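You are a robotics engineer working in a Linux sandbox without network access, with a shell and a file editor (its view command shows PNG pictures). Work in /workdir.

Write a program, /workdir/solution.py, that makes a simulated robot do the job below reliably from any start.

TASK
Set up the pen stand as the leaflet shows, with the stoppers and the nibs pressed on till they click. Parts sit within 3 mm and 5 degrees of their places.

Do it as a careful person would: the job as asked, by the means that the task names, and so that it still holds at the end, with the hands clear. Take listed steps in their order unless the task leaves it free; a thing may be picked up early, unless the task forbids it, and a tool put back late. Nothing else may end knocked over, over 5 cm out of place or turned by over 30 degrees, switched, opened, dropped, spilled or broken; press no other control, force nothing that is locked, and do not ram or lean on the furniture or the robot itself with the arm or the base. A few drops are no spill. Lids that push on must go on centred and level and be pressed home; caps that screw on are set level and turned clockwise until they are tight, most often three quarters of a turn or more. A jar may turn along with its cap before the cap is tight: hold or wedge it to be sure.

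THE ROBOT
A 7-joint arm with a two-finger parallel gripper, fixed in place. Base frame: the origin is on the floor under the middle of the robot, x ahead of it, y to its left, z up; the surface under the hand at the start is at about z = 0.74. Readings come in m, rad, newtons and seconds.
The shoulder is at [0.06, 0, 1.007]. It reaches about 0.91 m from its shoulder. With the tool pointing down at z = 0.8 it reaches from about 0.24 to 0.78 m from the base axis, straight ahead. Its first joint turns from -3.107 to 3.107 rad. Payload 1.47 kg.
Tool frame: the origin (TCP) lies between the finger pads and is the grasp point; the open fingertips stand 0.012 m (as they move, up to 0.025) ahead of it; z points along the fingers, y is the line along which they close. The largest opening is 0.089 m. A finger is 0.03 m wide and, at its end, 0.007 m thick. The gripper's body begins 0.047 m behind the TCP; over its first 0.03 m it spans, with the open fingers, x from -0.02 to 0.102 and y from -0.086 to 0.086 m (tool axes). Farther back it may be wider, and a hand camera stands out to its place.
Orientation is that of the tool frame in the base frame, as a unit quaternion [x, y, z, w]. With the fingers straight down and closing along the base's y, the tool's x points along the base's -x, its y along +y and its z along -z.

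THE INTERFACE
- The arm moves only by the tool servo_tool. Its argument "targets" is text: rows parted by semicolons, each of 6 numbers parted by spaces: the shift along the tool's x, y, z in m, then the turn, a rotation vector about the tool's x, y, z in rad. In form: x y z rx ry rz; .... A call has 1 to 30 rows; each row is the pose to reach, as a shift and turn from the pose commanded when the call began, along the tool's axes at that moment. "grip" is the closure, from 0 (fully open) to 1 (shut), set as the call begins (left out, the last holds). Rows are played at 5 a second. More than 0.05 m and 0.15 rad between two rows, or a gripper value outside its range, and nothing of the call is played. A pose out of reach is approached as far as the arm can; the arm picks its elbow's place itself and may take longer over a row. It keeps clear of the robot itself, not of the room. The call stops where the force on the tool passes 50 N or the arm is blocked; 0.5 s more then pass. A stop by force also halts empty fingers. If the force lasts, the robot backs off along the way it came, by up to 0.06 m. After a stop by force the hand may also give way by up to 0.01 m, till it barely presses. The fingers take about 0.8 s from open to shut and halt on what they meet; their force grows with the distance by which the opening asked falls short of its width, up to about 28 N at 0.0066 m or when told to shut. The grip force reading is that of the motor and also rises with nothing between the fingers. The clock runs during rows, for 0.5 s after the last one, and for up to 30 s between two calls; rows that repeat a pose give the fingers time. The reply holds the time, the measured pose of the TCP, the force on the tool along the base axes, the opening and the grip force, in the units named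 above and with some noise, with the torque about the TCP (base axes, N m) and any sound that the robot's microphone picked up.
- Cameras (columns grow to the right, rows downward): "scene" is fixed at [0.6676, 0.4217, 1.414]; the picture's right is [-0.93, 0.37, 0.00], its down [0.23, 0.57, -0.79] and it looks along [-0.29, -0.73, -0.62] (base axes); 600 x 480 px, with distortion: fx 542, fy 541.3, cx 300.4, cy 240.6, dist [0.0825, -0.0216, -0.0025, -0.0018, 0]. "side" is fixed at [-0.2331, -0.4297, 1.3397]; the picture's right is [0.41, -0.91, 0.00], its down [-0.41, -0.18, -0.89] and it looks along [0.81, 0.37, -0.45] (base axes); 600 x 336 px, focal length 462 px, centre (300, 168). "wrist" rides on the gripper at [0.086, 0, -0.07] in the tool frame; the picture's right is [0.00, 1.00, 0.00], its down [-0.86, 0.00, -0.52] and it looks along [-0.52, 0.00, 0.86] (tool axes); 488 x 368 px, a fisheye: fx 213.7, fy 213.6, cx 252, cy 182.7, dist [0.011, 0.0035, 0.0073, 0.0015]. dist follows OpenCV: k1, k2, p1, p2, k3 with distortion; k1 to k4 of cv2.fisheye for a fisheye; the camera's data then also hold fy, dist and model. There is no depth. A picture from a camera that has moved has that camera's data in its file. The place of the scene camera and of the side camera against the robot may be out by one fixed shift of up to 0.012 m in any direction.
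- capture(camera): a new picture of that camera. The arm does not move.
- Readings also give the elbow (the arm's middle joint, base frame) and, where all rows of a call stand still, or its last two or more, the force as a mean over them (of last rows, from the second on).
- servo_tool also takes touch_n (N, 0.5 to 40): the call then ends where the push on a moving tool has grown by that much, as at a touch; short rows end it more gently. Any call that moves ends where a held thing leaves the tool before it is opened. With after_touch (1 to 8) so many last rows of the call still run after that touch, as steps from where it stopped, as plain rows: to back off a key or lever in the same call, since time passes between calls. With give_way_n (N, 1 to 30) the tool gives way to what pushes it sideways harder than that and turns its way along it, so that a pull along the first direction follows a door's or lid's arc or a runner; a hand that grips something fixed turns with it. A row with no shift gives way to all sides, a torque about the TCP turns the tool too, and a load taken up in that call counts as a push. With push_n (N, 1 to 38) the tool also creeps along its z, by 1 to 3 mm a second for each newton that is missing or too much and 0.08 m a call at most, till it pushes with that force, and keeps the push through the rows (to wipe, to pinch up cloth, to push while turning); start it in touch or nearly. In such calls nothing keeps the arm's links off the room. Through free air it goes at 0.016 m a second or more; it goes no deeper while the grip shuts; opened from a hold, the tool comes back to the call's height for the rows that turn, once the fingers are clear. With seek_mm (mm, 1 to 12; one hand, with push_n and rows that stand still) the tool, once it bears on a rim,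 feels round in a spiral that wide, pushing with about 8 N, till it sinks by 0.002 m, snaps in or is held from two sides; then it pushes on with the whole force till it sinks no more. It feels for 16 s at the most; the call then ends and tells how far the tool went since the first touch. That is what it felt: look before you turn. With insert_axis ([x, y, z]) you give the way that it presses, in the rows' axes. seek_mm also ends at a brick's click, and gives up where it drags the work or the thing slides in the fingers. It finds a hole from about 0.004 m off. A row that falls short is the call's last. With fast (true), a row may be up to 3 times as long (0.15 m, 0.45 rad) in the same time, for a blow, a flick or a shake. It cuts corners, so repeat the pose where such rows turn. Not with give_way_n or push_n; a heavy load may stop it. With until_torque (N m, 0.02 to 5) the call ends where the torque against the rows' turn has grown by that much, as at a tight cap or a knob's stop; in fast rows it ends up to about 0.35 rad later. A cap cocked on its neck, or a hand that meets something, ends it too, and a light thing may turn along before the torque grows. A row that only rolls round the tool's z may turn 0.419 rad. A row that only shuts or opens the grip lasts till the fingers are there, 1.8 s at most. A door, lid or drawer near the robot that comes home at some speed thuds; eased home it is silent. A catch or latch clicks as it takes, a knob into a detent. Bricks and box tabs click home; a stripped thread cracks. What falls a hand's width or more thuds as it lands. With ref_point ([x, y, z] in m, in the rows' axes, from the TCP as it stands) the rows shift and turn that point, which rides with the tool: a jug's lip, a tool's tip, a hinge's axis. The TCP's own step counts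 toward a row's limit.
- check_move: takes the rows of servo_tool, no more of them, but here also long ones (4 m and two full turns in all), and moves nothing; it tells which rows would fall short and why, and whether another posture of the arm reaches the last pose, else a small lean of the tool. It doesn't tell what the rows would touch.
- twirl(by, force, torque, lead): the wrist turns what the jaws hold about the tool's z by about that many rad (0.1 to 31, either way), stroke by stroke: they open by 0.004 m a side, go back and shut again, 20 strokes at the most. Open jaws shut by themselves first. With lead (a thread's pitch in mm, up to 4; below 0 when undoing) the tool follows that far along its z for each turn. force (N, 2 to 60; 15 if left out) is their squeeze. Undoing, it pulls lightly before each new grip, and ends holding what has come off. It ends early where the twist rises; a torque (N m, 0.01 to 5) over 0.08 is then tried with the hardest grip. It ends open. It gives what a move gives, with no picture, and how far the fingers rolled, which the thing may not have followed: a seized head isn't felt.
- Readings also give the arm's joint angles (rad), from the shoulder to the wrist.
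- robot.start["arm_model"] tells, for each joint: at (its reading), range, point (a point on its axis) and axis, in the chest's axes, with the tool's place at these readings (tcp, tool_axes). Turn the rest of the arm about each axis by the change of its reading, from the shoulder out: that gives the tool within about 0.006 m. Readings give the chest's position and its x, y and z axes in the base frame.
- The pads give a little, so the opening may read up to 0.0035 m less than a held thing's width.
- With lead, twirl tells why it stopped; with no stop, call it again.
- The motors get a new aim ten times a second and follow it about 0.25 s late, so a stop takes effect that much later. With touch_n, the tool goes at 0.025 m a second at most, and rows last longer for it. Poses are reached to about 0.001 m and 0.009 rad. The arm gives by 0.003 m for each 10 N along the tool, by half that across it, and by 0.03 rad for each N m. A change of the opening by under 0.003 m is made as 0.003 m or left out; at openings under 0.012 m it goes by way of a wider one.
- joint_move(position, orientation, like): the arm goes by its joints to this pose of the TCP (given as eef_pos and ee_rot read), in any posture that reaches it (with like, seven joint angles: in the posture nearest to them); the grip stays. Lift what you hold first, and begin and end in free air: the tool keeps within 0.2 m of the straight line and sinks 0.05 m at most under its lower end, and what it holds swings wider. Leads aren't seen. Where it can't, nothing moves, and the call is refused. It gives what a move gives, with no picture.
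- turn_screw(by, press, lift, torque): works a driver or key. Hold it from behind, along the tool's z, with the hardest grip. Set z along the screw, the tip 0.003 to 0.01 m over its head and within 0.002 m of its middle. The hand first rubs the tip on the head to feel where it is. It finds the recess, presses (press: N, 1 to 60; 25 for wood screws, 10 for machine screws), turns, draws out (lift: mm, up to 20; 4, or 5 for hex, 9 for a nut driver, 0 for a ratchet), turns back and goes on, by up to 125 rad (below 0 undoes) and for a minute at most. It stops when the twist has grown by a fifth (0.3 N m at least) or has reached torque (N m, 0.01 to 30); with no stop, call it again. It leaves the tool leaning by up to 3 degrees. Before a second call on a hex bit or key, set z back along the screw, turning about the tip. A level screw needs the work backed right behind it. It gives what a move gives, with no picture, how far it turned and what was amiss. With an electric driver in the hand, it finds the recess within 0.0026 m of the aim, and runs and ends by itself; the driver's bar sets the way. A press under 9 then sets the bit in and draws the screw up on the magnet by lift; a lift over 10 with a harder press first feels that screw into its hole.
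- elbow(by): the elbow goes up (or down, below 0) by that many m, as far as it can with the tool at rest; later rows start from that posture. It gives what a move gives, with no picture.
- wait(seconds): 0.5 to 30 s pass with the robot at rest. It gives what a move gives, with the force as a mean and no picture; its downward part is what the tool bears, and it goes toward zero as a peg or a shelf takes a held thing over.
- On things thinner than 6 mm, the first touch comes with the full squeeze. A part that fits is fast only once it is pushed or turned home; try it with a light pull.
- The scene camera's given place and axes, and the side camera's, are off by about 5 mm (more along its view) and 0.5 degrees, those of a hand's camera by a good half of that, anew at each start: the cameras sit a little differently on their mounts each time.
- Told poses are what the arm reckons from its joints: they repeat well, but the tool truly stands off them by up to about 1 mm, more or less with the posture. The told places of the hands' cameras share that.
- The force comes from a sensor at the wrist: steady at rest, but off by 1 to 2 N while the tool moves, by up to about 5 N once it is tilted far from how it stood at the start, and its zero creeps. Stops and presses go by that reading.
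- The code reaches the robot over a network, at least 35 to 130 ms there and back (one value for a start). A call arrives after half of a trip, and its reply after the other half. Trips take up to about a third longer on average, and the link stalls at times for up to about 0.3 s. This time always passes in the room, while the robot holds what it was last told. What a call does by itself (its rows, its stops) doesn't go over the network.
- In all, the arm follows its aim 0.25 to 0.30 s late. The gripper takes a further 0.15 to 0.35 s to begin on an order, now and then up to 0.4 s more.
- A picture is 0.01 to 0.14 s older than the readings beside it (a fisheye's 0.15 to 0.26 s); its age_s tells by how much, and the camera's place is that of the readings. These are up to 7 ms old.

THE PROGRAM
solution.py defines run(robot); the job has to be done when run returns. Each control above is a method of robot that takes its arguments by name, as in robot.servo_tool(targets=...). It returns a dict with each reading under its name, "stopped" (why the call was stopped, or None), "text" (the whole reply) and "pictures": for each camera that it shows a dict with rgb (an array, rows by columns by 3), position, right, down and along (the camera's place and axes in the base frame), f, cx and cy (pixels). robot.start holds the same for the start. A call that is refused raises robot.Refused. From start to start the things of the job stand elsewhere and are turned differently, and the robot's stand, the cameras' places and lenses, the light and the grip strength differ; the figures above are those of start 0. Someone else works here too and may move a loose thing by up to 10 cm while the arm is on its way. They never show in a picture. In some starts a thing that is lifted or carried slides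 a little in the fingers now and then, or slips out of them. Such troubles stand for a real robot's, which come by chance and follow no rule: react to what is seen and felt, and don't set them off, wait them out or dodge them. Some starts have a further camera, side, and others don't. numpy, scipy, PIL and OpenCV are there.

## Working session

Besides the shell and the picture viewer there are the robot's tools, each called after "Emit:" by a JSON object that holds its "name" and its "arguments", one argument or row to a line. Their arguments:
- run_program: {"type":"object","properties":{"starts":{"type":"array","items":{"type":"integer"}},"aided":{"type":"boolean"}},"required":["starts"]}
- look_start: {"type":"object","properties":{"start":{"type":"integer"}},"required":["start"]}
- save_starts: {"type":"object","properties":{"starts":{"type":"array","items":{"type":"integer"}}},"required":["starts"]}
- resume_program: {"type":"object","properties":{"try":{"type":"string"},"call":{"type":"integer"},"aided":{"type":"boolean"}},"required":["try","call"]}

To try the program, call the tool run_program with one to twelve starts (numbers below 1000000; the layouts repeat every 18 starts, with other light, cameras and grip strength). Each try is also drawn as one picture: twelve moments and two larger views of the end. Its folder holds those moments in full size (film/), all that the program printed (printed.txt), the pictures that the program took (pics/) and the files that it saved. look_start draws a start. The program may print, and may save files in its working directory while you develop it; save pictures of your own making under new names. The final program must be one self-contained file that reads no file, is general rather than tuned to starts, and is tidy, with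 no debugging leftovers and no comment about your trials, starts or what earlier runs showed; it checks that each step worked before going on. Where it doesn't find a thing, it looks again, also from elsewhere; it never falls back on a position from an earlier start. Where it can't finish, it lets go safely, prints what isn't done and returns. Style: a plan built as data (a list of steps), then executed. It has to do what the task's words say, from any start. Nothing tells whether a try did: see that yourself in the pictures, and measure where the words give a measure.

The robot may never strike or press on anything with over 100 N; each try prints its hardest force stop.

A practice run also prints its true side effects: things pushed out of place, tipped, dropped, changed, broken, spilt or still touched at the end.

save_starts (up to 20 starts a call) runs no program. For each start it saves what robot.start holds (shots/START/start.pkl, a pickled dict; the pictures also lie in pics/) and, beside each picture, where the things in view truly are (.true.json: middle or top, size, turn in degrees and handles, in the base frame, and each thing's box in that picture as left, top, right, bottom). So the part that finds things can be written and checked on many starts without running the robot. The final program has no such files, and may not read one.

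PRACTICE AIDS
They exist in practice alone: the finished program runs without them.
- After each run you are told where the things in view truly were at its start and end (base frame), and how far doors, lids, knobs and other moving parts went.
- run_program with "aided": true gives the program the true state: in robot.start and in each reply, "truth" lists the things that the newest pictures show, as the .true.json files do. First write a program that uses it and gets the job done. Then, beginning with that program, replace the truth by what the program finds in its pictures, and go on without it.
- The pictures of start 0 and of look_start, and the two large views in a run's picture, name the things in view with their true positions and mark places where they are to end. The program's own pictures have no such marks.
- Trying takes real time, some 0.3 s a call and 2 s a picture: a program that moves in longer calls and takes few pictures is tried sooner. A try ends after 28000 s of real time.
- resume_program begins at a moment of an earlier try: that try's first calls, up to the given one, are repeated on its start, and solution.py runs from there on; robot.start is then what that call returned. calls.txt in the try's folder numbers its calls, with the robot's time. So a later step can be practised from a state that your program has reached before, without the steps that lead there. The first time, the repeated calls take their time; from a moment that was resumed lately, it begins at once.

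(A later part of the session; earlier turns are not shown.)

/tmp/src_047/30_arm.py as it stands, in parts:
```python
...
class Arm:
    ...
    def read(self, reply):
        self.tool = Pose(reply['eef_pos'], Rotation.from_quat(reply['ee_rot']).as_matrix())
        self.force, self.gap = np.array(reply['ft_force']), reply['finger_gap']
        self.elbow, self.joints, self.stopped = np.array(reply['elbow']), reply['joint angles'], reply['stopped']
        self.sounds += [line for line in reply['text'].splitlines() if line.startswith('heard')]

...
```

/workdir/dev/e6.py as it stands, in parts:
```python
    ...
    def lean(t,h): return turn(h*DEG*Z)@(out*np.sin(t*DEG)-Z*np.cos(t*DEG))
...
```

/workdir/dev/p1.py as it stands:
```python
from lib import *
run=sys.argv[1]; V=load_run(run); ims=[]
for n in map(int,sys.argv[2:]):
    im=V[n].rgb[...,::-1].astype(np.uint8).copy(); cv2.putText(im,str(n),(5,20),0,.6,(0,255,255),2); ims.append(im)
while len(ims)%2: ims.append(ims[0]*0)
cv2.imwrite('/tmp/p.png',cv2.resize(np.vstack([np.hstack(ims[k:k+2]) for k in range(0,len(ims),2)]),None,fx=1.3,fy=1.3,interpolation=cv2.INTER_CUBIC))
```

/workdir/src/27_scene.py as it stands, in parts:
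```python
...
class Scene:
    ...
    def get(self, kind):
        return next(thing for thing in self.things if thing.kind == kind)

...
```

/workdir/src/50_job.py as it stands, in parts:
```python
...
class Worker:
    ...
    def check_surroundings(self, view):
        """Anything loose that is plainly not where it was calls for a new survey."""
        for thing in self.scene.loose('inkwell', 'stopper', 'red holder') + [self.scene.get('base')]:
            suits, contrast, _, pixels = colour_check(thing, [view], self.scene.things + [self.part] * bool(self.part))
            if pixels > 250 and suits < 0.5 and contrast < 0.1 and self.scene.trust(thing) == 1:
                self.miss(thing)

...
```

```bash
cd /workdir; awk '/> survey/{s++} {print NR": "$0} s>=3{exit}' runs/048_start326/trace.txt | grep -v "confirm 0.* e0\|check_surr\|look_for\|> inspect_hold" | awk '/relay/{f=1} f' | grep -v ":  *\(board\|block\|leaflet\|stopper\|black\|red\|nib\)" | cut -c1-185 | head -130
```

```text
109:   > relay inkwell@(771.8 442.6 761.4) t88.7 h-6 T(cost 13.5 pick (769.1 438.6 777.4)t146 place (490.4 63.5 775.8)t136 goal (482.5 69.9 756.2)t76 w41.6) cpu185
110:    > take inkwell@(771.8 442.6 761.4) t88.7 h-6 T(cost 13.5 pick (769.1 438.6 777.4)t146 place (490.4 63.5 775.8)t136 goal (482.5 69.9 756.2)t76 w41.6) True cpu185
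111:     #37 t86 r1 grip=0.397 (615.0 342.3 847.6) lean11 j(-0.0 0.0 0.7 -0.0) F(-0.1 0.0 0.2) gap53.3 gf0  
112:     #38 t93 r30  (769.6 438.0 822.3) lean34 j(0.2 -0.6 0.6 -2.1) F(-0.2 0.1 0.5) gap53.3 gf0  
113:     #39 t94 r1  (769.1 437.9 822.2) lean34 j(0.2 -0.6 0.6 -2.1) F(-0.2 -0.1 0.5) gap53.3 gf0  
114:     #40 capture
115:     refit 0.75 moved(-0.5 -0.7 0.1) inkwell@(771.3 442.2 761.2) t89.7 h-5
116:     confirm 0.63 
118:     #41 t96 r3  (768.5 438.2 802.8) lean34 j(0.2 -0.6 0.6 -2.1) F(-0.3 0.1 0.6) gap53.3 gf0  
119:     #42 t98 r7 touch_n=4 (768.9 438.6 777.3) lean34 j(0.2 -0.6 0.6 -2.1) F(-0.3 -0.1 0.6) gap53.3 gf0  
120:     #43 t100 r1 grip=1 (768.9 438.6 777.4) lean34 j(0.2 -0.6 0.6 -2.1) F(-0.4 -0.1 0.6) gap41.8 gf28  
121:     #44 t102 r6  (768.9 438.5 821.9) lean34 j(0.2 -0.6 0.6 -2.1) F(-0.3 0.0 -0.2) gap41.8 gf28  
123:      #45 capture
124:      refit 0.73 moved(0.5 0.2 -0.2) inkwell@(771.8 442.8 805.1) t91.7 h-6
125:      hold (20.7 0.2 7.3) (-0.841 -0.008 0.541) inkwell@(771.8 442.8 805.1) t91.7 h-6
126:     = True
127:     hold (20.7 0.2 7.3) (-0.841 -0.008 0.541) inkwell@(771.8 442.8 805.1) t91.7 h-6
128:    > set_down (482.5 69.9 756.2)t76 (490.4 63.5 775.8)t136 cpu201
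129:     #46 t110 r30  (491.3 62.0 870.3) lean47 j(-0.2 -1.4 0.7 -0.8) F(-1.0 -0.5 -0.4) gap41.8 gf28  
130:     #47 t111 r6  (489.8 64.5 820.8) lean47 j(-0.2 -1.6 0.7 -0.7) F(-1.0 0.0 0.1) gap41.8 gf28  
132:      #48 capture
133:      refit 0.79 moved(-0.4 0.4 0.3) inkwell@(495.0 60.6 805.1) t75.7 h-39
134:      hold (20.9 0.2 6.6) (-0.843 -0.008 0.538) inkwell@(495.0 60.6 805.1) t75.7 h-39
136:     #49 t113 r3  (489.5 64.3 798.3) lean47 j(-0.2 -1.6 0.7 -0.6) F(-1.0 -0.2 0.0) gap41.8 gf28  
137:     #50 t116 r11 touch_n=3 (490.1 64.0 776.5) lean46 j(-0.2 -1.7 0.6 -0.5) F(-1.1 0.2 1.1) gap41.8 gf27 stopped in row 10: the force on the tool changed by as much as was ask 
138:     > release  cpu214
139:      #51 t117 r1 grip=0.395 (490.2 64.0 776.5) lean46 j(-0.2 -1.7 0.6 -0.5) F(-0.9 0.0 0.4) gap53.9 gf0  
140:      #52 t119 r6  (489.9 64.3 822.0) lean46 j(-0.2 -1.5 0.7 -0.7) F(-0.9 -0.1 0.2) gap53.9 gf0  
141:      = inkwell@(495.2 60.1 760.7) t76.2 h-39
142:     #53 capture
143:     refit 0.39 moved(-0.7 1.1 4.0) inkwell@(494.5 60.4 760.2) t90.2 h-41
144:     confirm 0.24 
145:     !  the inkwell did not stay as it was put down
146:    !  the inkwell did not stay as it was put down
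147:   !  the inkwell did not stay as it was put down
148:  !  the inkwell did not stay as it was put down
149: > recover  cpu219
150:  #54 t122 r6  (489.3 63.8 866.6) lean46 j(-0.2 -1.4 0.7 -0.9) F(-0.8 0.0 0.3) gap53.9 gf0  
151: > survey 1 cpu220
152:  #55 t128 r30  (455.2 96.9 1069.7) lean6 j(-0.5 -0.3 1.3 -2.3) F(0.0 0.1 -0.6) gap53.9 gf0  
153:  #56 t130 r5  (449.9 100.5 1069.6) lean0 j(-0.6 -0.2 1.4 -2.5) F(-0.4 -0.1 0.0) gap53.9 gf0  
154:  #57 t132 relbow by=0.2 (449.8 100.2 1069.8) lean0 j(-0.1 -0.0 1.4 -2.7) F(-0.2 -0.1 0.0) gap53.9 gf0  
155:  #58 capture
156:  #59 t134 r1 grip=0 (449.8 100.1 1070.0) lean0 j(-0.1 -0.0 1.4 -2.7) F(-0.2 0.0 0.1) gap88.7 gf0  
157:  #60 t137 r12  (590.8 261.0 965.1) lean0 j(-0.0 0.0 1.2 -2.4) F(-0.2 -0.1 0.1) gap88.7 gf0  
158:  #61 capture
159:  #62 t141 r17  (591.7 380.3 965.8) lean0 j(-0.1 0.1 1.4 -0.8) F(-0.5 -0.2 -0.1) gap88.7 gf0  
160:  #63 capture
161:  #64 t145 r17  (591.5 260.9 965.2) lean0 j(-0.5 0.2 1.2 0.7) F(-0.1 0.2 0.1) gap88.7 gf0  
162:  #65 t147 relbow by=0.2 (591.5 261.0 965.5) lean0 j(-0.2 0.1 1.2 0.7) F(-0.2 0.2 -0.1) gap88.7 gf0  
163:  #66 capture
164:  #67 t151 r17  (591.3 380.4 965.3) lean0 j(-0.3 0.2 1.4 2.3) F(-0.3 0.0 0.2) gap88.7 gf0  
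165:  #68 capture
185:  mount (0.6 0.7 -4.2) (-0.17 0.18 0.13) placed ['base', 'left inkwell'] complete True
187:  base@(635.9 315.6 752.7) t0.1 h-89
190:  inkwell@(619.4 344.8 776.2) t0.1 h-89
191:  inkwell@(493.3 55.7 760.3) t75.7 h-42
198: > advance right inkwell cpu261
199:  > fetch right inkwell cpu261
200:   > relay inkwell@(493.3 55.7 760.3) t75.7 h-42 T(cost 6.1 pick (506.8 43.7 775.1)t140 place (490.1 36.3 777.7)t144 goal (495.0 44.8 740.0)t0 w41.6) cpu261
201:    > take inkwell@(493.3 55.7 760.3) t75.7 h-42 T(cost 6.1 pick (506.8 43.7 775.1)t140 place (490.1 36.3 777.7)t144 goal (495.0 44.8 740.0)t0 w41.6) True cpu261
202:     #69 t168 r1 grip=0.397 (591.2 380.4 965.3) lean0 j(-0.3 0.2 1.4 2.3) F(-0.2 -0.1 0.0) gap53.9 gf0  
203:     #70 t175 r30  (505.0 44.1 819.5) lean40 j(-0.3 0.5 1.5 0.4) F(-0.1 -0.4 -0.6) gap53.9 gf0  
204:     #71 t176 r2  (506.7 43.3 820.6) lean39 j(-0.3 0.5 1.5 0.4) F(0.1 0.2 -0.3) gap53.9 gf0  
205:     #72 capture
206:     refit 0.75 moved(0.1 0.2 0.2) inkwell@(493.4 55.9 760.7) t75.2 h-41
207:     confirm 0.68 
209:      colour base 0.52 0.33 0.91 918
210:     #73 t178 r3  (507.0 44.7 800.5) lean39 j(-0.3 0.5 1.4 0.3) F(-0.1 0.0 -0.2) gap53.9 gf0  
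211:     #74 t179 r2  (507.4 43.0 800.7) lean39 j(-0.3 0.5 1.4 0.4) F(-0.1 -0.1 -0.1) gap53.9 gf0  
212:     #75 t180 r2  (506.8 45.0 800.5) lean39 j(-0.3 0.5 1.4 0.3) F(-0.1 -0.1 -0.4) gap53.9 gf0  
213:     #76 t182 r6 touch_n=4 (506.2 43.8 775.2) lean39 j(-0.3 0.5 1.4 0.3) F(0.0 0.1 -0.1) gap53.9 gf0  
214:     #77 t184 r1 grip=1 (506.2 43.9 775.2) lean39 j(-0.3 0.5 1.4 0.3) F(0.1 -0.1 -0.2) gap40.9 gf28  
215:     #78 t186 r6  (506.5 44.1 820.5) lean39 j(-0.3 0.5 1.5 0.4) F(0.1 -0.2 -1.0) gap40.9 gf28  
217:      #79 capture
218:      refit 0.62 moved(0.7 -0.5 -0.5) inkwell@(494.1 55.2 805.2) t75.8 h-41
219:      hold (-13.1 -0.1 35.6) (0.598 -0.000 -0.802) inkwell@(494.1 55.2 805.2) t75.8 h-41
220:     = True
221:     hold (-13.1 -0.1 35.6) (0.598 -0.000 -0.802) inkwell@(494.1 55.2 805.2) t75.8 h-41
222:    > set_down (495.0 44.8 740.0)t0 (490.1 36.3 777.7)t144 cpu281
223:     #80 t193 r30  (491.4 36.1 821.2) lean34 j(-0.1 1.0 0.7 -1.9) F(0.2 -0.3 -0.3) gap40.9 gf28  
224:     #81 t195 r6  (489.5 35.2 821.4) lean37 j(-0.0 1.2 0.6 -2.2) F(0.1 -0.3 -0.3) gap40.9 gf28  
226:      #82 capture
227:      refit 0.74 moved(0.3 0.3 -0.3) inkwell@(495.2 45.1 801.3) t0.8 h150
228:      hold (-13.0 -0.0 36.0) (0.610 0.000 -0.792) inkwell@(495.2 45.1 801.3) t0.8 h150
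230:      colour base 0.39 0.06 0.88 1476
231:      !  the base is not where it was
232:     !  the base is not where it was
233:    !  the base is not where it was
234:   !  the base is not where it was
235:  !  the base is not where it was
236: > recover  cpu291
237:  #83 t197 r6  (490.2 35.4 866.3) lean37 j(-0.1 1.0 0.7 -2.0) F(-0.1 -0.2 0.3) gap30.1 gf1 stopped in row 6: the held thing left the tool; the commanded pose is  
238: > survey 2 cpu294
```

```bash
cd /workdir; python3 dev/p1.py 048_start326 53 79 82 87
```

```text
Traceback (most recent call last):
  File "/workdir/dev/p1.py", line 4, in <module>
    im=V[n].rgb[...,::-1].astype(np.uint8).copy(); cv2.putText(im,str(n),(5,20),0,.6,(0,255,255),2); ims.append(im)
       ~^^^
  File "/workdir/dev/lib.py", line 43, in __missing__
    c=next(c for c in L if c['n']==n); f=files[[e['n'] for e in L].index(n)]; assert norm(np.array(json.load(open(f[:-3]+'json'))['position'])-c['position'])<1e-3; c['rgb']=cv2.imread(f)[...,::-1]
StopIteration
```

View /tmp/p.png

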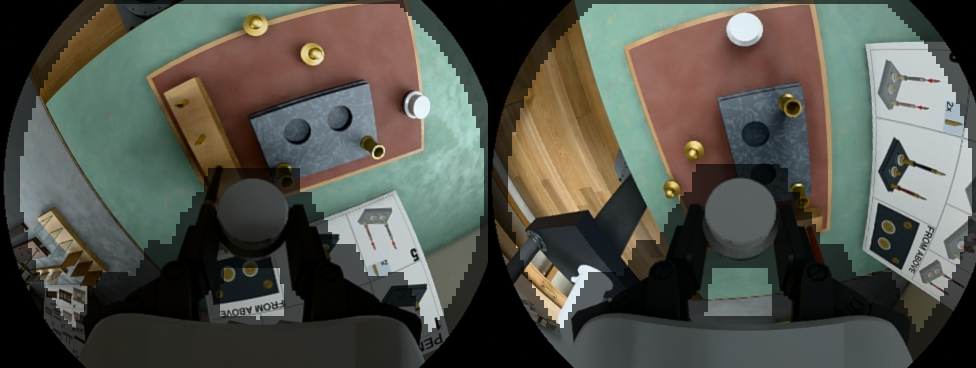

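```bash
cd /workdir; sed -n 238,246p runs/048_start326/trace.txt | cut -c1-150; python3 dev/p1.py 048_start326 53 79 82 $(sed -n '238,$p' runs/048_start326/trace.txt | grep -m1 capture | sed 's/.*#\([0-9]*\).*/\1/')
```

```text
> survey 2 cpu294
 #84 t202 r22  (449.7 99.5 1070.4) lean0 j(0.1 0.0 1.4 -2.7) F(0.0 0.0 0.2) gap0.0 gf20  ['heard: crash']
 #85 capture
 #86 t205 r1 grip=0 (449.7 99.5 1070.4) lean0 j(0.1 0.0 1.4 -2.7) F(-0.1 -0.1 0.0) gap88.7 gf0  
 #87 t208 r12  (604.2 231.5 964.3) lean0 j(0.2 -0.1 1.2 -2.3) F(-0.1 -0.1 0.1) gap88.7 gf0  
 #88 capture
 #89 t212 r17  (606.3 351.1 965.4) lean0 j(0.0 -0.0 1.4 -0.8) F(-0.5 -0.1 0.0) gap88.7 gf0  
 #90 capture
 #91 t216 r17  (604.9 231.1 966.0) lean0 j(-0.3 0.1 1.2 0.7) F(-0.2 0.0 0.1) gap88.7 gf0  
```

View /tmp/p.png

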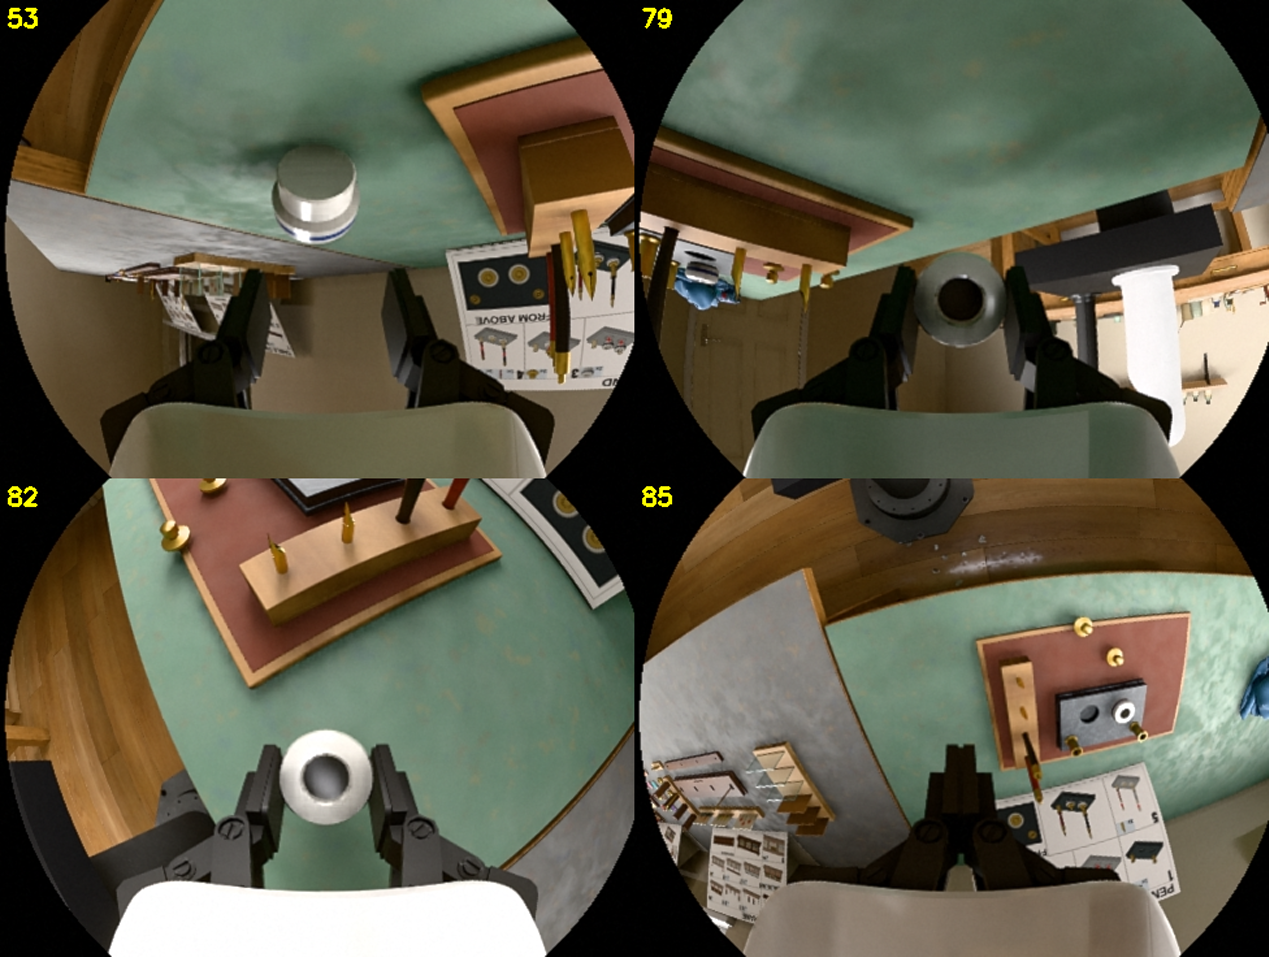

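```bash
cd /workdir; for f in runs/0{24,25,26,27,28,29,3,4}*/trace.txt; do awk -v f=$f '/ capture/{c=$1} /colour /{l=$0; getline; if ($0 ~ /not where/) print f, c, l}' $f; done | sed 's/runs\///; s/\/trace.txt//' | tr -s ' ' | head -70
```

```text
025_start152 #89 colour inkwell 0.47 -0.44 0.89 309
025_start152 #110 colour inkwell 0.40 -0.51 0.88 254
025_start152 #129 colour inkwell 0.49 -0.43 0.90 286
043_start294 #38 colour stopper 0.02 -0.92 0.37 419
047_start308 #55 colour red holder 0.49 -0.37 0.89 428
048_start326 #82 colour base 0.39 0.06 0.88 1476awk: fatal: cannot open file `runs/029*/trace.txt' for reading: No such file or directory
```

```bash
cd /workdir; sed -i 's/if pixels > 250 and suits < 0.5 and contrast < 0.1/if pixels > 250 and suits < 0.3 and contrast < 0.1/' src/50_job.py; dev/build.sh dbg
```

```text
2210 solution.py
```

Emit:
{"name": "run_program", "arguments": {
  "starts": [328,329,330,331,332,333,334,335,336,337,338,339]
}}

```text
start 328: the program ran to its end; ended at 1860 s after 547 calls; force stops 0; side effects: ps well1 on the floor; picture: runs/049_start328/film.png
truly, at the start (base frame, m): slate stand base middle [0.643, 0.1, 0.779], turned 91.0 degrees; china inkwell middle [0.775, 0.048, 0.76], turned 126.0 degrees; black pen holder middle [0.639, -0.022, 0.82], turned 90.0 degrees; china inkwell middle [0.498, 0.255, 0.766], turned 145.0 degrees; red pen holder middle [0.689, -0.022, 0.82], turned 90.0 degrees; brass stopper middle [0.595, 0.279, 0.764], turned -13.0 degrees; gilt nib middle [0.539, -0.022, 0.799], turned -90.0 degrees; brass stopper middle [0.529, 0.135, 0.764], turned 100.0 degrees; gilt nib middle [0.589, -0.022, 0.799], turned -90.0 degrees; nib block middle [0.614, -0.022, 0.768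], turned -90.0 degrees; brown desk board middle [0.609, 0.123, 0.745], turned -90.0 degrees
truly, at the end (base frame, m): slate stand base middle [0.643, 0.1, 0.779], turned 91.0 degrees; china inkwell middle [0.659, 0.07, 0.776], turned -130.0 degrees; black pen holder middle [0.614, 0.036, 0.838], turned 96.0 degrees; china inkwell middle [0.456, -0.113, 0.016], turned -81.0 degrees; red pen holder middle [0.612, 0.163, 0.838], turned 105.0 degrees; brass stopper middle [0.595, 0.279, 0.764], turned -13.0 degrees; gilt nib middle [0.612, 0.163, 0.913], turned 90.0 degrees; brass stopper middle [0.658, 0.07, 0.8], turned 89.0 degrees; gilt nib middle [0.614, 0.036, 0.913], turned 91.0 degrees; brown desk board middle [0.609, 0.123, 0.745], turned -90.0 degrees; nib block middle [0.614, -0.022, 0.768], turned -90.0 degrees
Looking again: the inkwell is no longer between the fingers
Looking again: no inkwell is in sight
Looking again: no inkwell is in sight
Looking again: no inkwell is in sight
Looking again: no inkwell is in sight
Looking again: no inkwell is in sight
Looking again: no inkwell is in sight
Looking again: no inkwell is in sight
Looking again: no inkwell is in sight
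Looking again: no inkwell is in sight
Not done: right inkwell, right stopper

start 329: the program ran to its end; ended at 402 s after 230 calls; force stops 0; side effects: none; picture: runs/049_start329/film.png
truly, at the start (base frame, m): slate stand base middle [0.633, 0.28, 0.779], turned -62.0 degrees; china inkwell middle [0.491, 0.19, 0.766], turned 170.0 degrees; black pen holder middle [0.658, 0.051, 0.82], turned 97.0 degrees; china inkwell middle [0.497, 0.315, 0.766], turned 55.0 degrees; red pen holder middle [0.707, 0.057, 0.82], turned 97.0 degrees; brass stopper middle [0.506, 0.039, 0.764], turned 5.0 degrees; gilt nib middle [0.558, 0.04, 0.799], turned -83.0 degrees; brass stopper middle [0.557, 0.139, 0.764], turned -101.0 degrees; gilt nib middle [0.608, 0.046, 0.799], turned -83.0 degrees; brown desk board middle [0.611, 0.192, 0.745], turned -83.0 degrees
truly, at the end (base frame, m): slate stand base middle [0.633, 0.28, 0.779], turned -62.0 degrees; china inkwell middle [0.632, 0.246, 0.776], turned -148.0 degrees; black pen holder middle [0.63, 0.351, 0.838], turned 122.0 degrees; china inkwell middle [0.605, 0.299, 0.776], turned 49.0 degrees; red pen holder middle [0.689, 0.237, 0.838], turned 127.0 degrees; brass stopper middle [0.632, 0.246, 0.8], turned 23.0 degrees; gilt nib middle [0.689, 0.237, 0.913], turned -63.0 degrees; brass stopper middle [0.605, 0.299, 0.8], turned -84.0 degrees; gilt nib middle [0.63, 0.351, 0.913], turned -63.0 degrees; nib block middle [0.633, 0.048, 0.768], turned -83.0 degrees; brown desk board middle [0.611, 0.192, 0.745], turned -83.0 degrees
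The pen stand is set up.

start 330: the program ran to its end; ended at 464 s after 257 calls; force stops 0; side effects: none; picture: runs/049_start330/film.png
truly, at the start (base frame, m): slate stand base middle [0.625, -0.122, 0.779], turned -144.0 degrees; china inkwell middle [0.44, 0.026, 0.76], turned -139.0 degrees; black pen holder middle [0.492, -0.198, 0.82], turned 47.0 degrees; china inkwell middle [0.72, -0.018, 0.766], turned 47.0 degrees; red pen holder middle [0.529, -0.232, 0.82], turned 47.0 degrees; brass stopper middle [0.782, -0.052, 0.756], turned 140.0 degrees; gilt nib middle [0.419, -0.13, 0.799], turned -133.0 degrees; brass stopper middle [0.539, -0.028, 0.764], turned 78.0 degrees; gilt nib middle [0.455, -0.164, 0.799], turned -133.0 degrees; nib block middle [0.474, -0.181, 0.768], turned -133.0 degrees; clear pane middle [0.143, -0.56, 0.777], turned -135.0 degrees; clear pane middle [0.113, -0.53, 0.777], turned -135.0 degrees; clear pane middle [0.172, -0.59, 0.777], turned -135.0 degrees; backing board middle [0.202, -0.619, 0.777], turned -135.0 degrees; backing board middle [0.231, -0.648, 0.777], turned -135.0 degrees; slotted pane stand middle [0.186, -0.603, 0.748], turned -135.0 degrees
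truly, at the end (base frame, m): slate stand base middle [0.625, -0.122, 0.779], turned -144.0 degrees; china inkwell middle [0.591, -0.127, 0.776], turned -26.0 degrees; black pen holder middle [0.694, -0.108, 0.838], turned 61.0 degrees; china inkwell middle [0.639, -0.091, 0.776], turned 36.0 degrees; red pen holder middle [0.591, -0.184, 0.838], turned 56.0 degrees; brass stopper middle [0.591, -0.127, 0.8], turned 92.0 degrees; gilt nib middle [0.591, -0.184, 0.913], turned -144.0 degrees; brass stopper middle [0.639, -0.091, 0.8], turned 70.0 degrees; gilt nib middle [0.694, -0.108, 0.913], turned -144.0 degrees; brown desk board middle [0.568, -0.071, 0.745], turned -133.0 degrees; nib block middle [0.474, -0.181, 0.768], turned -133.0 degrees
The pen stand is set up.

start 331: the program ran to its end; ended at 531 s after 311 calls; force stops 0; side effects: none; picture: runs/049_start331/film.png
truly, at the start (base frame, m): slate stand base middle [0.634, 0.353, 0.779], turned -82.0 degrees; china inkwell middle [0.762, 0.308, 0.761], turned 93.0 degrees; black pen holder middle [0.649, 0.209, 0.82], turned 98.0 degrees; china inkwell middle [0.75, 0.485, 0.761], turned -66.0 degrees; red pen holder middle [0.698, 0.216, 0.82], turned 98.0 degrees; brass stopper middle [0.609, 0.504, 0.764], turned -161.0 degrees; gilt nib middle [0.55, 0.195, 0.799], turned -82.0 degrees; brass stopper middle [0.522, 0.315, 0.764], turned -76.0 degrees; gilt nib middle [0.599, 0.202, 0.799], turned -82.0 degrees; nib block middle [0.624, 0.206, 0.768], turned -82.0 degrees
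truly, at the end (base frame, m): slate stand base middle [0.634, 0.353, 0.779], turned -82.0 degrees; china inkwell middle [0.613, 0.381, 0.776], turned 52.0 degrees; black pen holder middle [0.654, 0.421, 0.838], turned 113.0 degrees; china inkwell middle [0.622, 0.321, 0.776], turned -88.0 degrees; red pen holder middle [0.672, 0.294, 0.838], turned 108.0 degrees; brass stopper middle [0.622, 0.321, 0.8], turned -174.0 degrees; gilt nib middle [0.672, 0.294, 0.913], turned -83.0 degrees; brass stopper middle [0.613, 0.381, 0.8], turned -75.0 degrees; gilt nib middle [0.654, 0.421, 0.913], turned -82.0 degrees; nib block middle [0.624, 0.206, 0.768], turned -82.0 degrees; brown desk board middle [0.599, 0.349, 0.745], turned -82.0 degrees
The pen stand is set up.

start 332: the program ran to its end; ended at 521 s after 284 calls; force stops 0; side effects: none; picture: runs/049_start332/film.png
truly, at the start (base frame, m): slate stand base middle [0.611, 0.213, 0.779], turned -91.0 degrees; china inkwell middle [0.59, 0.338, 0.766], turned 166.0 degrees; black pen holder middle [0.604, 0.068, 0.82], turned 89.0 degrees; china inkwell middle [0.687, 0.346, 0.766], turned -174.0 degrees; red pen holder middle [0.654, 0.067, 0.82], turned 89.0 degrees; brass stopper middle [0.416, 0.359, 0.751], turned 24.0 degrees; gilt nib middle [0.504, 0.069, 0.799], turned -91.0 degrees; brass stopper middle [0.475, 0.155, 0.764], turned -19.0 degrees; gilt nib middle [0.554, 0.069, 0.799], turned -91.0 degrees; clear pane middle [0.555, -0.445, 0.777], turned -90.0 degrees; clear pane middle [0.597, -0.445, 0.777], turned -90.0 degrees
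truly, at the end (base frame, m): slate stand base middle [0.61, 0.213, 0.779], turned -91.0 degrees; china inkwell middle [0.595, 0.243, 0.776], turned 154.0 degrees; black pen holder middle [0.641, 0.276, 0.838], turned 104.0 degrees; china inkwell middle [0.594, 0.183, 0.776], turned -165.0 degrees; red pen holder middle [0.639, 0.148, 0.838], turned 94.0 degrees; brass stopper middle [0.594, 0.183, 0.8], turned 82.0 degrees; gilt nib middle [0.639, 0.148, 0.913], turned -91.0 degrees; brass stopper middle [0.595, 0.243, 0.8], turned -19.0 degrees; gilt nib middle [0.641, 0.276, 0.913], turned -86.0 degrees; nib block middle [0.578, 0.068, 0.768], turned -91.0 degrees; brown desk board middle [0.576, 0.213, 0.745], turned -91.0 degrees
Looking again: the inkwell is no longer between the fingers
The pen stand is set up.

start 333: the program ran to its end; ended at 411 s after 244 calls; force stops 0; side effects: none; picture: runs/049_start333/film.png
truly, at the start (base frame, m): slate stand base middle [0.652, 0.111, 0.779], turned -179.0 degrees; china inkwell middle [0.446, 0.227, 0.76], turned 105.0 degrees; black pen holder middle [0.653, 0.002, 0.82], turned 92.0 degrees; china inkwell middle [0.598, 0.316, 0.766], turned 18.0 degrees; red pen holder middle [0.703, 0.004, 0.82], turned 92.0 degrees; brass stopper middle [0.502, 0.142, 0.764], turned -51.0 degrees; gilt nib middle [0.553, -0.001, 0.799], turned -88.0 degrees; brass stopper middle [0.621, 0.234, 0.764], turned 27.0 degrees; gilt nib middle [0.603, 0.001, 0.799], turned -88.0 degrees; nib block middle [0.628, 0.002, 0.768], turned -88.0 degrees; clear pane middle [0.605, -0.495, 0.777], turned -90.0 degrees
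truly, at the end (base frame, m): slate stand base middle [0.652, 0.111, 0.779], turned -179.0 degrees; china inkwell middle [0.622, 0.126, 0.776], turned -165.0 degrees; black pen holder middle [0.716, 0.082, 0.838], turned 95.0 degrees; china inkwell middle [0.681, 0.127, 0.776], turned -3.0 degrees; red pen holder middle [0.588, 0.08, 0.838], turned 100.0 degrees; brass stopper middle [0.622, 0.126, 0.8], turned -62.0 degrees; gilt nib middle [0.588, 0.08, 0.913], turned -179.0 degrees; brass stopper middle [0.681, 0.127, 0.8], turned 14.0 degrees; gilt nib middle [0.716, 0.082, 0.913], turned -175.0 degrees; nib block middle [0.628, 0.001, 0.768], turned -88.0 degrees; brown desk board middle [0.618, 0.146, 0.745], turned -88.0 degrees
The pen stand is set up.

start 334: the program ran to its end; ended at 525 s after 281 calls; force stops 0; side effects: none; picture: runs/049_start334/film.png
truly, at the start (base frame, m): slate stand base middle [0.548, 0.205, 0.779], turned -90.0 degrees; china inkwell middle [0.485, 0.369, 0.766], turned -132.0 degrees; black pen holder middle [0.543, 0.06, 0.82], turned 90.0 degrees; china inkwell middle [0.676, 0.359, 0.76], turned -130.0 degrees; red pen holder middle [0.593, 0.06, 0.82], turned 90.0 degrees; brass stopper middle [0.642, 0.252, 0.764], turned 172.0 degrees; gilt nib middle [0.443, 0.06, 0.799], turned -90.0 degrees; brass stopper middle [0.425, 0.24, 0.764], turned -75.0 degrees; gilt nib middle [0.493, 0.06, 0.799], turned -90.0 degrees; nib block middle [0.518, 0.06, 0.768], turned -90.0 degrees; brown desk board middle [0.513, 0.205, 0.745], turned -90.0 degrees
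truly, at the end (base frame, m): slate stand base middle [0.548, 0.205, 0.779], turned -90.0 degrees; china inkwell middle [0.532, 0.235, 0.776], turned -143.0 degrees; black pen holder middle [0.578, 0.269, 0.838], turned 114.0 degrees; china inkwell middle [0.532, 0.175, 0.776], turned -167.0 degrees; red pen holder middle [0.578, 0.141, 0.838], turned 97.0 degrees; brass stopper middle [0.532, 0.175, 0.8], turned 155.0 degrees; gilt nib middle [0.578, 0.141, 0.913], turned -90.0 degrees; brass stopper middle [0.532, 0.235, 0.8], turned -83.0 degrees; gilt nib middle [0.578, 0.269, 0.913], turned -92.0 degrees; nib block middle [0.518, 0.06, 0.768], turned -90.0 degrees; brown desk board middle [0.513, 0.205, 0.745], turned -90.0 degrees; leaflet middle [0.808, 0.212, 0.873], turned -86.0 degrees
Looking again: the stopper is not where it was
The pen stand is set up.

start 335: the program ran to its end; ended at 474 s after 263 calls; force stops 0; side effects: none; picture: runs/049_start335/film.png
truly, at the start (base frame, m): slate stand base middle [0.577, 0.196, 0.779], turned 6.0 degrees; china inkwell middle [0.583, 0.378, 0.766], turned -68.0 degrees; black pen holder middle [0.548, 0.078, 0.82], turned 91.0 degrees; china inkwell middle [0.351, 0.21, 0.76], turned 102.0 degrees; red pen holder middle [0.598, 0.079, 0.82], turned 91.0 degrees; brass stopper middle [0.347, 0.373, 0.752], turned -73.0 degrees; gilt nib middle [0.448, 0.077, 0.799], turned -89.0 degrees; brass stopper middle [0.457, 0.317, 0.764], turned -115.0 degrees; gilt nib middle [0.498, 0.078, 0.799], turned -89.0 degrees; brown desk board middle [0.517, 0.223, 0.745], turned -89.0 degrees; nib block middle [0.523, 0.078, 0.768], turned -89.0 degrees; leaflet middle [0.834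, 0.271, 0.873], turned -93.0 degrees
truly, at the end (base frame, m): slate stand base middle [0.577, 0.197, 0.779], turned 6.0 degrees; china inkwell middle [0.549, 0.177, 0.776], turned -83.0 degrees; black pen holder middle [0.51, 0.219, 0.838], turned 107.0 degrees; china inkwell middle [0.608, 0.184, 0.776], turned 144.0 degrees; red pen holder middle [0.637, 0.233, 0.838], turned 101.0 degrees; brass stopper middle [0.608, 0.184, 0.8], turned 146.0 degrees; gilt nib middle [0.637, 0.233, 0.913], turned 7.0 degrees; brass stopper middle [0.549, 0.177, 0.8], turned -136.0 degrees; gilt nib middle [0.51, 0.219, 0.913], turned 8.0 degrees; nib block middle [0.523, 0.078, 0.768], turned -89.0 degrees; brown desk board middle [0.517, 0.223, 0.745], turned -89.0 degrees
The pen stand is set up.

start 336: the program ran to its end; ended at 462 s after 274 calls; force stops 0; side effects: none; picture: runs/049_start336/film.png
truly, at the start (base frame, m): slate stand base middle [0.639, 0.213, 0.779], turned -100.0 degrees; china inkwell middle [0.641, 0.377, 0.766], turned -96.0 degrees; black pen holder middle [0.609, 0.071, 0.82], turned 80.0 degrees; china inkwell middle [0.744, 0.342, 0.766], turned 174.0 degrees; red pen holder middle [0.658, 0.062, 0.82], turned 80.0 degrees; brass stopper middle [0.459, 0.376, 0.752], turned -75.0 degrees; gilt nib middle [0.51, 0.088, 0.799], turned -100.0 degrees; brass stopper middle [0.511, 0.163, 0.764], turned 104.0 degrees; gilt nib middle [0.559, 0.079, 0.799], turned -100.0 degrees; clear pane middle [0.605, -0.395, 0.777], turned -90.0 degrees; nib block middle [0.584, 0.075, 0.768], turned -100.0 degrees; clear pane middle [0.647, -0.395, 0.777], turned -90.0 degrees; clear pane middle [0.689, -0.395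, 0.777], turned -90.0 degrees; backing board middle [0.73, -0.395, 0.777], turned -90.0 degrees; slotted pane stand middle [0.708, -0.395, 0.748], turned -90.0 degrees
truly, at the end (base frame, m): slate stand base middle [0.639, 0.213, 0.779], turned -100.0 degrees; china inkwell middle [0.627, 0.245, 0.776], turned -107.0 degrees; black pen holder middle [0.679, 0.27, 0.838], turned 100.0 degrees; china inkwell middle [0.617, 0.186, 0.776], turned -114.0 degrees; red pen holder middle [0.657, 0.144, 0.838], turned 90.0 degrees; brass stopper middle [0.617, 0.186, 0.8], turned -122.0 degrees; gilt nib middle [0.657, 0.144, 0.913], turned -99.0 degrees; brass stopper middle [0.627, 0.245, 0.8], turned 106.0 degrees; gilt nib middle [0.679, 0.27, 0.913], turned -100.0 degrees; nib block middle [0.584, 0.075, 0.768], turned -100.0 degrees; brown desk board middle [0.604, 0.219, 0.745], turned -100.0 degrees
The pen stand is set up.

start 337: the program ran to its end; ended at 559 s after 302 calls; force stops 0; side effects: none; picture: runs/049_start337/film.png
truly, at the start (base frame, m): slate stand base middle [0.494, 0.218, 0.779], turned -83.0 degrees; china inkwell middle [0.348, 0.354, 0.766], turned 104.0 degrees; black pen holder middle [0.508, 0.074, 0.82], turned 97.0 degrees; china inkwell middle [0.441, 0.372, 0.766], turned 10.0 degrees; red pen holder middle [0.557, 0.08, 0.82], turned 97.0 degrees; brass stopper middle [0.291, 0.192, 0.752], turned 103.0 degrees; gilt nib middle [0.408, 0.061, 0.799], turned -83.0 degrees; brass stopper middle [0.398, 0.267, 0.764], turned -142.0 degrees; gilt nib middle [0.458, 0.067, 0.799], turned -83.0 degrees; nib block middle [0.483, 0.07, 0.768], turned -83.0 degrees; brown desk board middle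 [0.459, 0.214, 0.745], turned -83.0 degrees; leaflet middle [0.774, 0.279, 0.873], turned -88.0 degrees
truly, at the end (base frame, m): slate stand base middle [0.494, 0.218, 0.779], turned -83.0 degrees; china inkwell middle [0.481, 0.186, 0.776], turned 78.0 degrees; black pen holder middle [0.515, 0.285, 0.838], turned 123.0 degrees; china inkwell middle [0.474, 0.246, 0.776], turned -4.0 degrees; red pen holder middle [0.531, 0.158, 0.838], turned 107.0 degrees; brass stopper middle [0.481, 0.186, 0.8], turned -171.0 degrees; gilt nib middle [0.531, 0.158, 0.913], turned -83.0 degrees; brass stopper middle [0.474, 0.246, 0.8], turned -158.0 degrees; gilt nib middle [0.515, 0.285, 0.913], turned -82.0 degrees; nib block middle [0.483, 0.07, 0.768], turned -83.0 degrees; brown desk board middle [0.459, 0.214, 0.745], turned -83.0 degrees; leaflet middle [0.774, 0.279, 0.873], turned -88.0 degrees
Looking again: the inkwell is no longer between the fingers
The pen stand is set up.

start 338: the program ran to its end; ended at 451 s after 266 calls; force stops 0; side effects: none; picture: runs/049_start338/film.png
truly, at the start (base frame, m): slate stand base middle [0.598, 0.158, 0.779], turned -90.0 degrees; china inkwell middle [0.724, 0.258, 0.76], turned -51.0 degrees; black pen holder middle [0.592, 0.013, 0.82], turned 90.0 degrees; china inkwell middle [0.389, 0.158, 0.76], turned -104.0 degrees; red pen holder middle [0.642, 0.013, 0.82], turned 90.0 degrees; brass stopper middle [0.496, 0.313, 0.764], turned 72.0 degrees; gilt nib middle [0.492, 0.014, 0.799], turned -90.0 degrees; brass stopper middle [0.493, 0.106, 0.764], turned -149.0 degrees; gilt nib middle [0.542, 0.014, 0.799], turned -90.0 degrees; brown desk board middle [0.563, 0.159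, 0.745], turned -90.0 degrees; nib block middle [0.567, 0.014, 0.768], turned -90.0 degrees
truly, at the end (base frame, m): slate stand base middle [0.598, 0.158, 0.779], turned -90.0 degrees; china inkwell middle [0.581, 0.189, 0.776], turned -51.0 degrees; black pen holder middle [0.628, 0.222, 0.838], turned 110.0 degrees; china inkwell middle [0.581, 0.128, 0.776], turned 1.0 degrees; red pen holder middle [0.627, 0.094, 0.838], turned 99.0 degrees; brass stopper middle [0.581, 0.128, 0.8], turned 55.0 degrees; gilt nib middle [0.627, 0.094, 0.913], turned -89.0 degrees; brass stopper middle [0.581, 0.189, 0.8], turned -144.0 degrees; gilt nib middle [0.628, 0.222, 0.913], turned -88.0 degrees; nib block middle [0.567, 0.014, 0.768], turned -90.0 degrees; brown desk board middle [0.563, 0.159, 0.745], turned -90.0 degrees
The pen stand is set up.

start 339: the program ran to its end; ended at 424 s after 249 calls; force stops 0; side effects: none; picture: runs/049_start339/film.png
truly, at the start (base frame, m): slate stand base middle [0.595, 0.221, 0.779], turned -93.0 degrees; china inkwell middle [0.386, 0.202, 0.761], turned -93.0 degrees; black pen holder middle [0.582, 0.077, 0.82], turned 87.0 degrees; china inkwell middle [0.689, 0.345, 0.766], turned 121.0 degrees; red pen holder middle [0.632, 0.074, 0.82], turned 87.0 degrees; brass stopper middle [0.457, 0.34, 0.764], turned -177.0 degrees; gilt nib middle [0.482, 0.082, 0.799], turned -93.0 degrees; brass stopper middle [0.495, 0.244, 0.764], turned -29.0 degrees; gilt nib middle [0.532, 0.079, 0.799], turned -93.0 degrees; clear pane middle [0.555, -0.445, 0.777], turned -90.0 degrees; clear pane middle [0.597, -0.445, 0.777], turned -90.0 degrees; nib block middle [0.557, 0.078, 0.768],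 turned -93.0 degrees; clear pane middle [0.639, -0.445, 0.777], turned -90.0 degrees; backing board middle [0.68, -0.445, 0.777], turned -90.0 degrees; slotted pane stand middle [0.658, -0.445, 0.748], turned -90.0 degrees; backing board middle [0.722, -0.445, 0.777], turned -90.0 degrees
truly, at the end (base frame, m): slate stand base middle [0.595, 0.221, 0.779], turned -93.0 degrees; china inkwell middle [0.577, 0.192, 0.776], turned -176.0 degrees; black pen holder middle [0.629, 0.283, 0.838], turned 106.0 degrees; china inkwell middle [0.58, 0.252, 0.776], turned 118.0 degrees; red pen holder middle [0.621, 0.156, 0.838], turned 97.0 degrees; brass stopper middle [0.577, 0.192, 0.8], turned 160.0 degrees; gilt nib middle [0.621, 0.156, 0.913], turned -93.0 degrees; brass stopper middle [0.58, 0.252, 0.8], turned -31.0 degrees; gilt nib middle [0.629, 0.283, 0.913], turned -94.0 degrees; nib block middle [0.557, 0.078, 0.768], turned -93.0 degrees; brown desk board middle [0.56, 0.223, 0.745], turned -93.0 degrees
The pen stand is set up.
```

```bash
cd /workdir; cat > dev/dr.py <<'EOF'
import glob,re,sys
rows=[];takes={}
for f in sorted(glob.glob('runs/*/trace.txt')):
    run=f.split('/')[1]
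    if run[:3]<'024': continue
    L=open(f).read().splitlines()
    if any('INJECTED' in l for l in L): continue
    m=next((re.search(r'#\d+ t(\d+)',l) for l in L if re.search(r'#\d+ t(\d+)',l)),None)
    if not m or int(m.group(1))>30: continue
    n=0;last=None;prev=''
    for i,l in enumerate(L):
        if '> take' in l and l.split()[-2]=='True':
            n+=1;last=i;k=l.split('take ')[1].split('@')[0]; t=float(re.search(r'\) t([\d.]+)',l).group(1)); takes[k,t>35]=takes.get((k,t>35),0)+1
        if 'no longer between' in l and 'no longer' not in prev and last is not None:
            mv=[x for x in L[last:i] if re.match(r' *#\d+ t',x)]; g=[j for j,x in enumerate(mv) if 'grip=1' in x][0]
            hold=[x for x in L[last:i] if ' hold (' in x]
            pos=re.search(r'\(([^)]*)\) lean(\d+)',mv[-1]); tt=lambda x:int(re.search(r' t(\d+)',x).group(1))
            print(run,'take',n,k,'t%.0f'%t,'gap',re.search(r'gap([\d.]+)',mv[g]).group(1),'moves',len(mv)-g-1,'dt',tt(mv[-1])-tt(mv[g]),'at',pos.group(1),'lean',pos.group(2),re.search(r'hold (\([^)]*\))',hold[0]).group(1) if hold else '', 'LEFT' if 'left the tool' in mv[-1] else 'gap'+re.search(r'gap([\d.]+)',mv[-1]).group(1))
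        prev=l
print(takes)
EOF
python3 dev/dr.py; awk '/> survey/{s++} {print} s>=2{exit}' runs/049_start328/trace.txt | grep -v "confirm 0.* e0\|check_surr\|look_for\|> inspect_hold" | awk '/relay/{f=1} f' | cut -c1-175 | tail -32
```

```text
034_start269 take 3 inkwell t0 gap 41.2 moves 2 dt 3 at 492.4 -16.2 894.8 lean 0 (-0.0 -0.3 40.6) LEFT
034_start277 take 7 stopper t0 gap 0.0 moves 0 dt 0 at 522.1 314.1 789.2 lean 0  gap0.0
036_start287 take 1 inkwell t0 gap 42.0 moves 1 dt 2 at 678.8 385.8 838.3 lean 6  LEFT
036_start289 take 5 stopper t50 gap 14.4 moves 2 dt 5 at 534.5 137.1 833.9 lean 26 (7.1 0.0 39.0) LEFT
036_start289 take 11 nib t0 gap 8.1 moves 2 dt 6 at 573.2 91.3 969.0 lean 0 (-0.3 0.0 29.0) LEFT
047_start307 take 2 inkwell t0 gap 40.9 moves 1 dt 1 at 732.8 301.6 837.6 lean 12  LEFT
047_start307 take 5 stopper t113 gap 14.3 moves 1 dt 2 at 435.0 321.4 812.4 lean 11  LEFT
047_start308 take 1 inkwell t0 gap 41.1 moves 2 dt 5 at 620.1 365.1 848.7 lean 12 (-5.0 0.0 43.2) LEFT
049_start328 take 1 inkwell t0 gap 41.6 moves 1 dt 2 at 497.7 255.2 836.0 lean 0  LEFT
049_start332 take 2 inkwell t0 gap 41.6 moves 1 dt 1 at 686.7 345.1 832.9 lean 6  LEFT
049_start337 take 2 inkwell t0 gap 41.7 moves 1 dt 2 at 348.8 354.4 835.1 lean 0  LEFT
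{('inkwell', False): 112, ('inkwell', True): 61, ('stopper', False): 105, ('stopper', True): 35, ('black holder', False): 51, ('red holder', False): 51, ('nib', False): 103, ('nib', True): 2}
```

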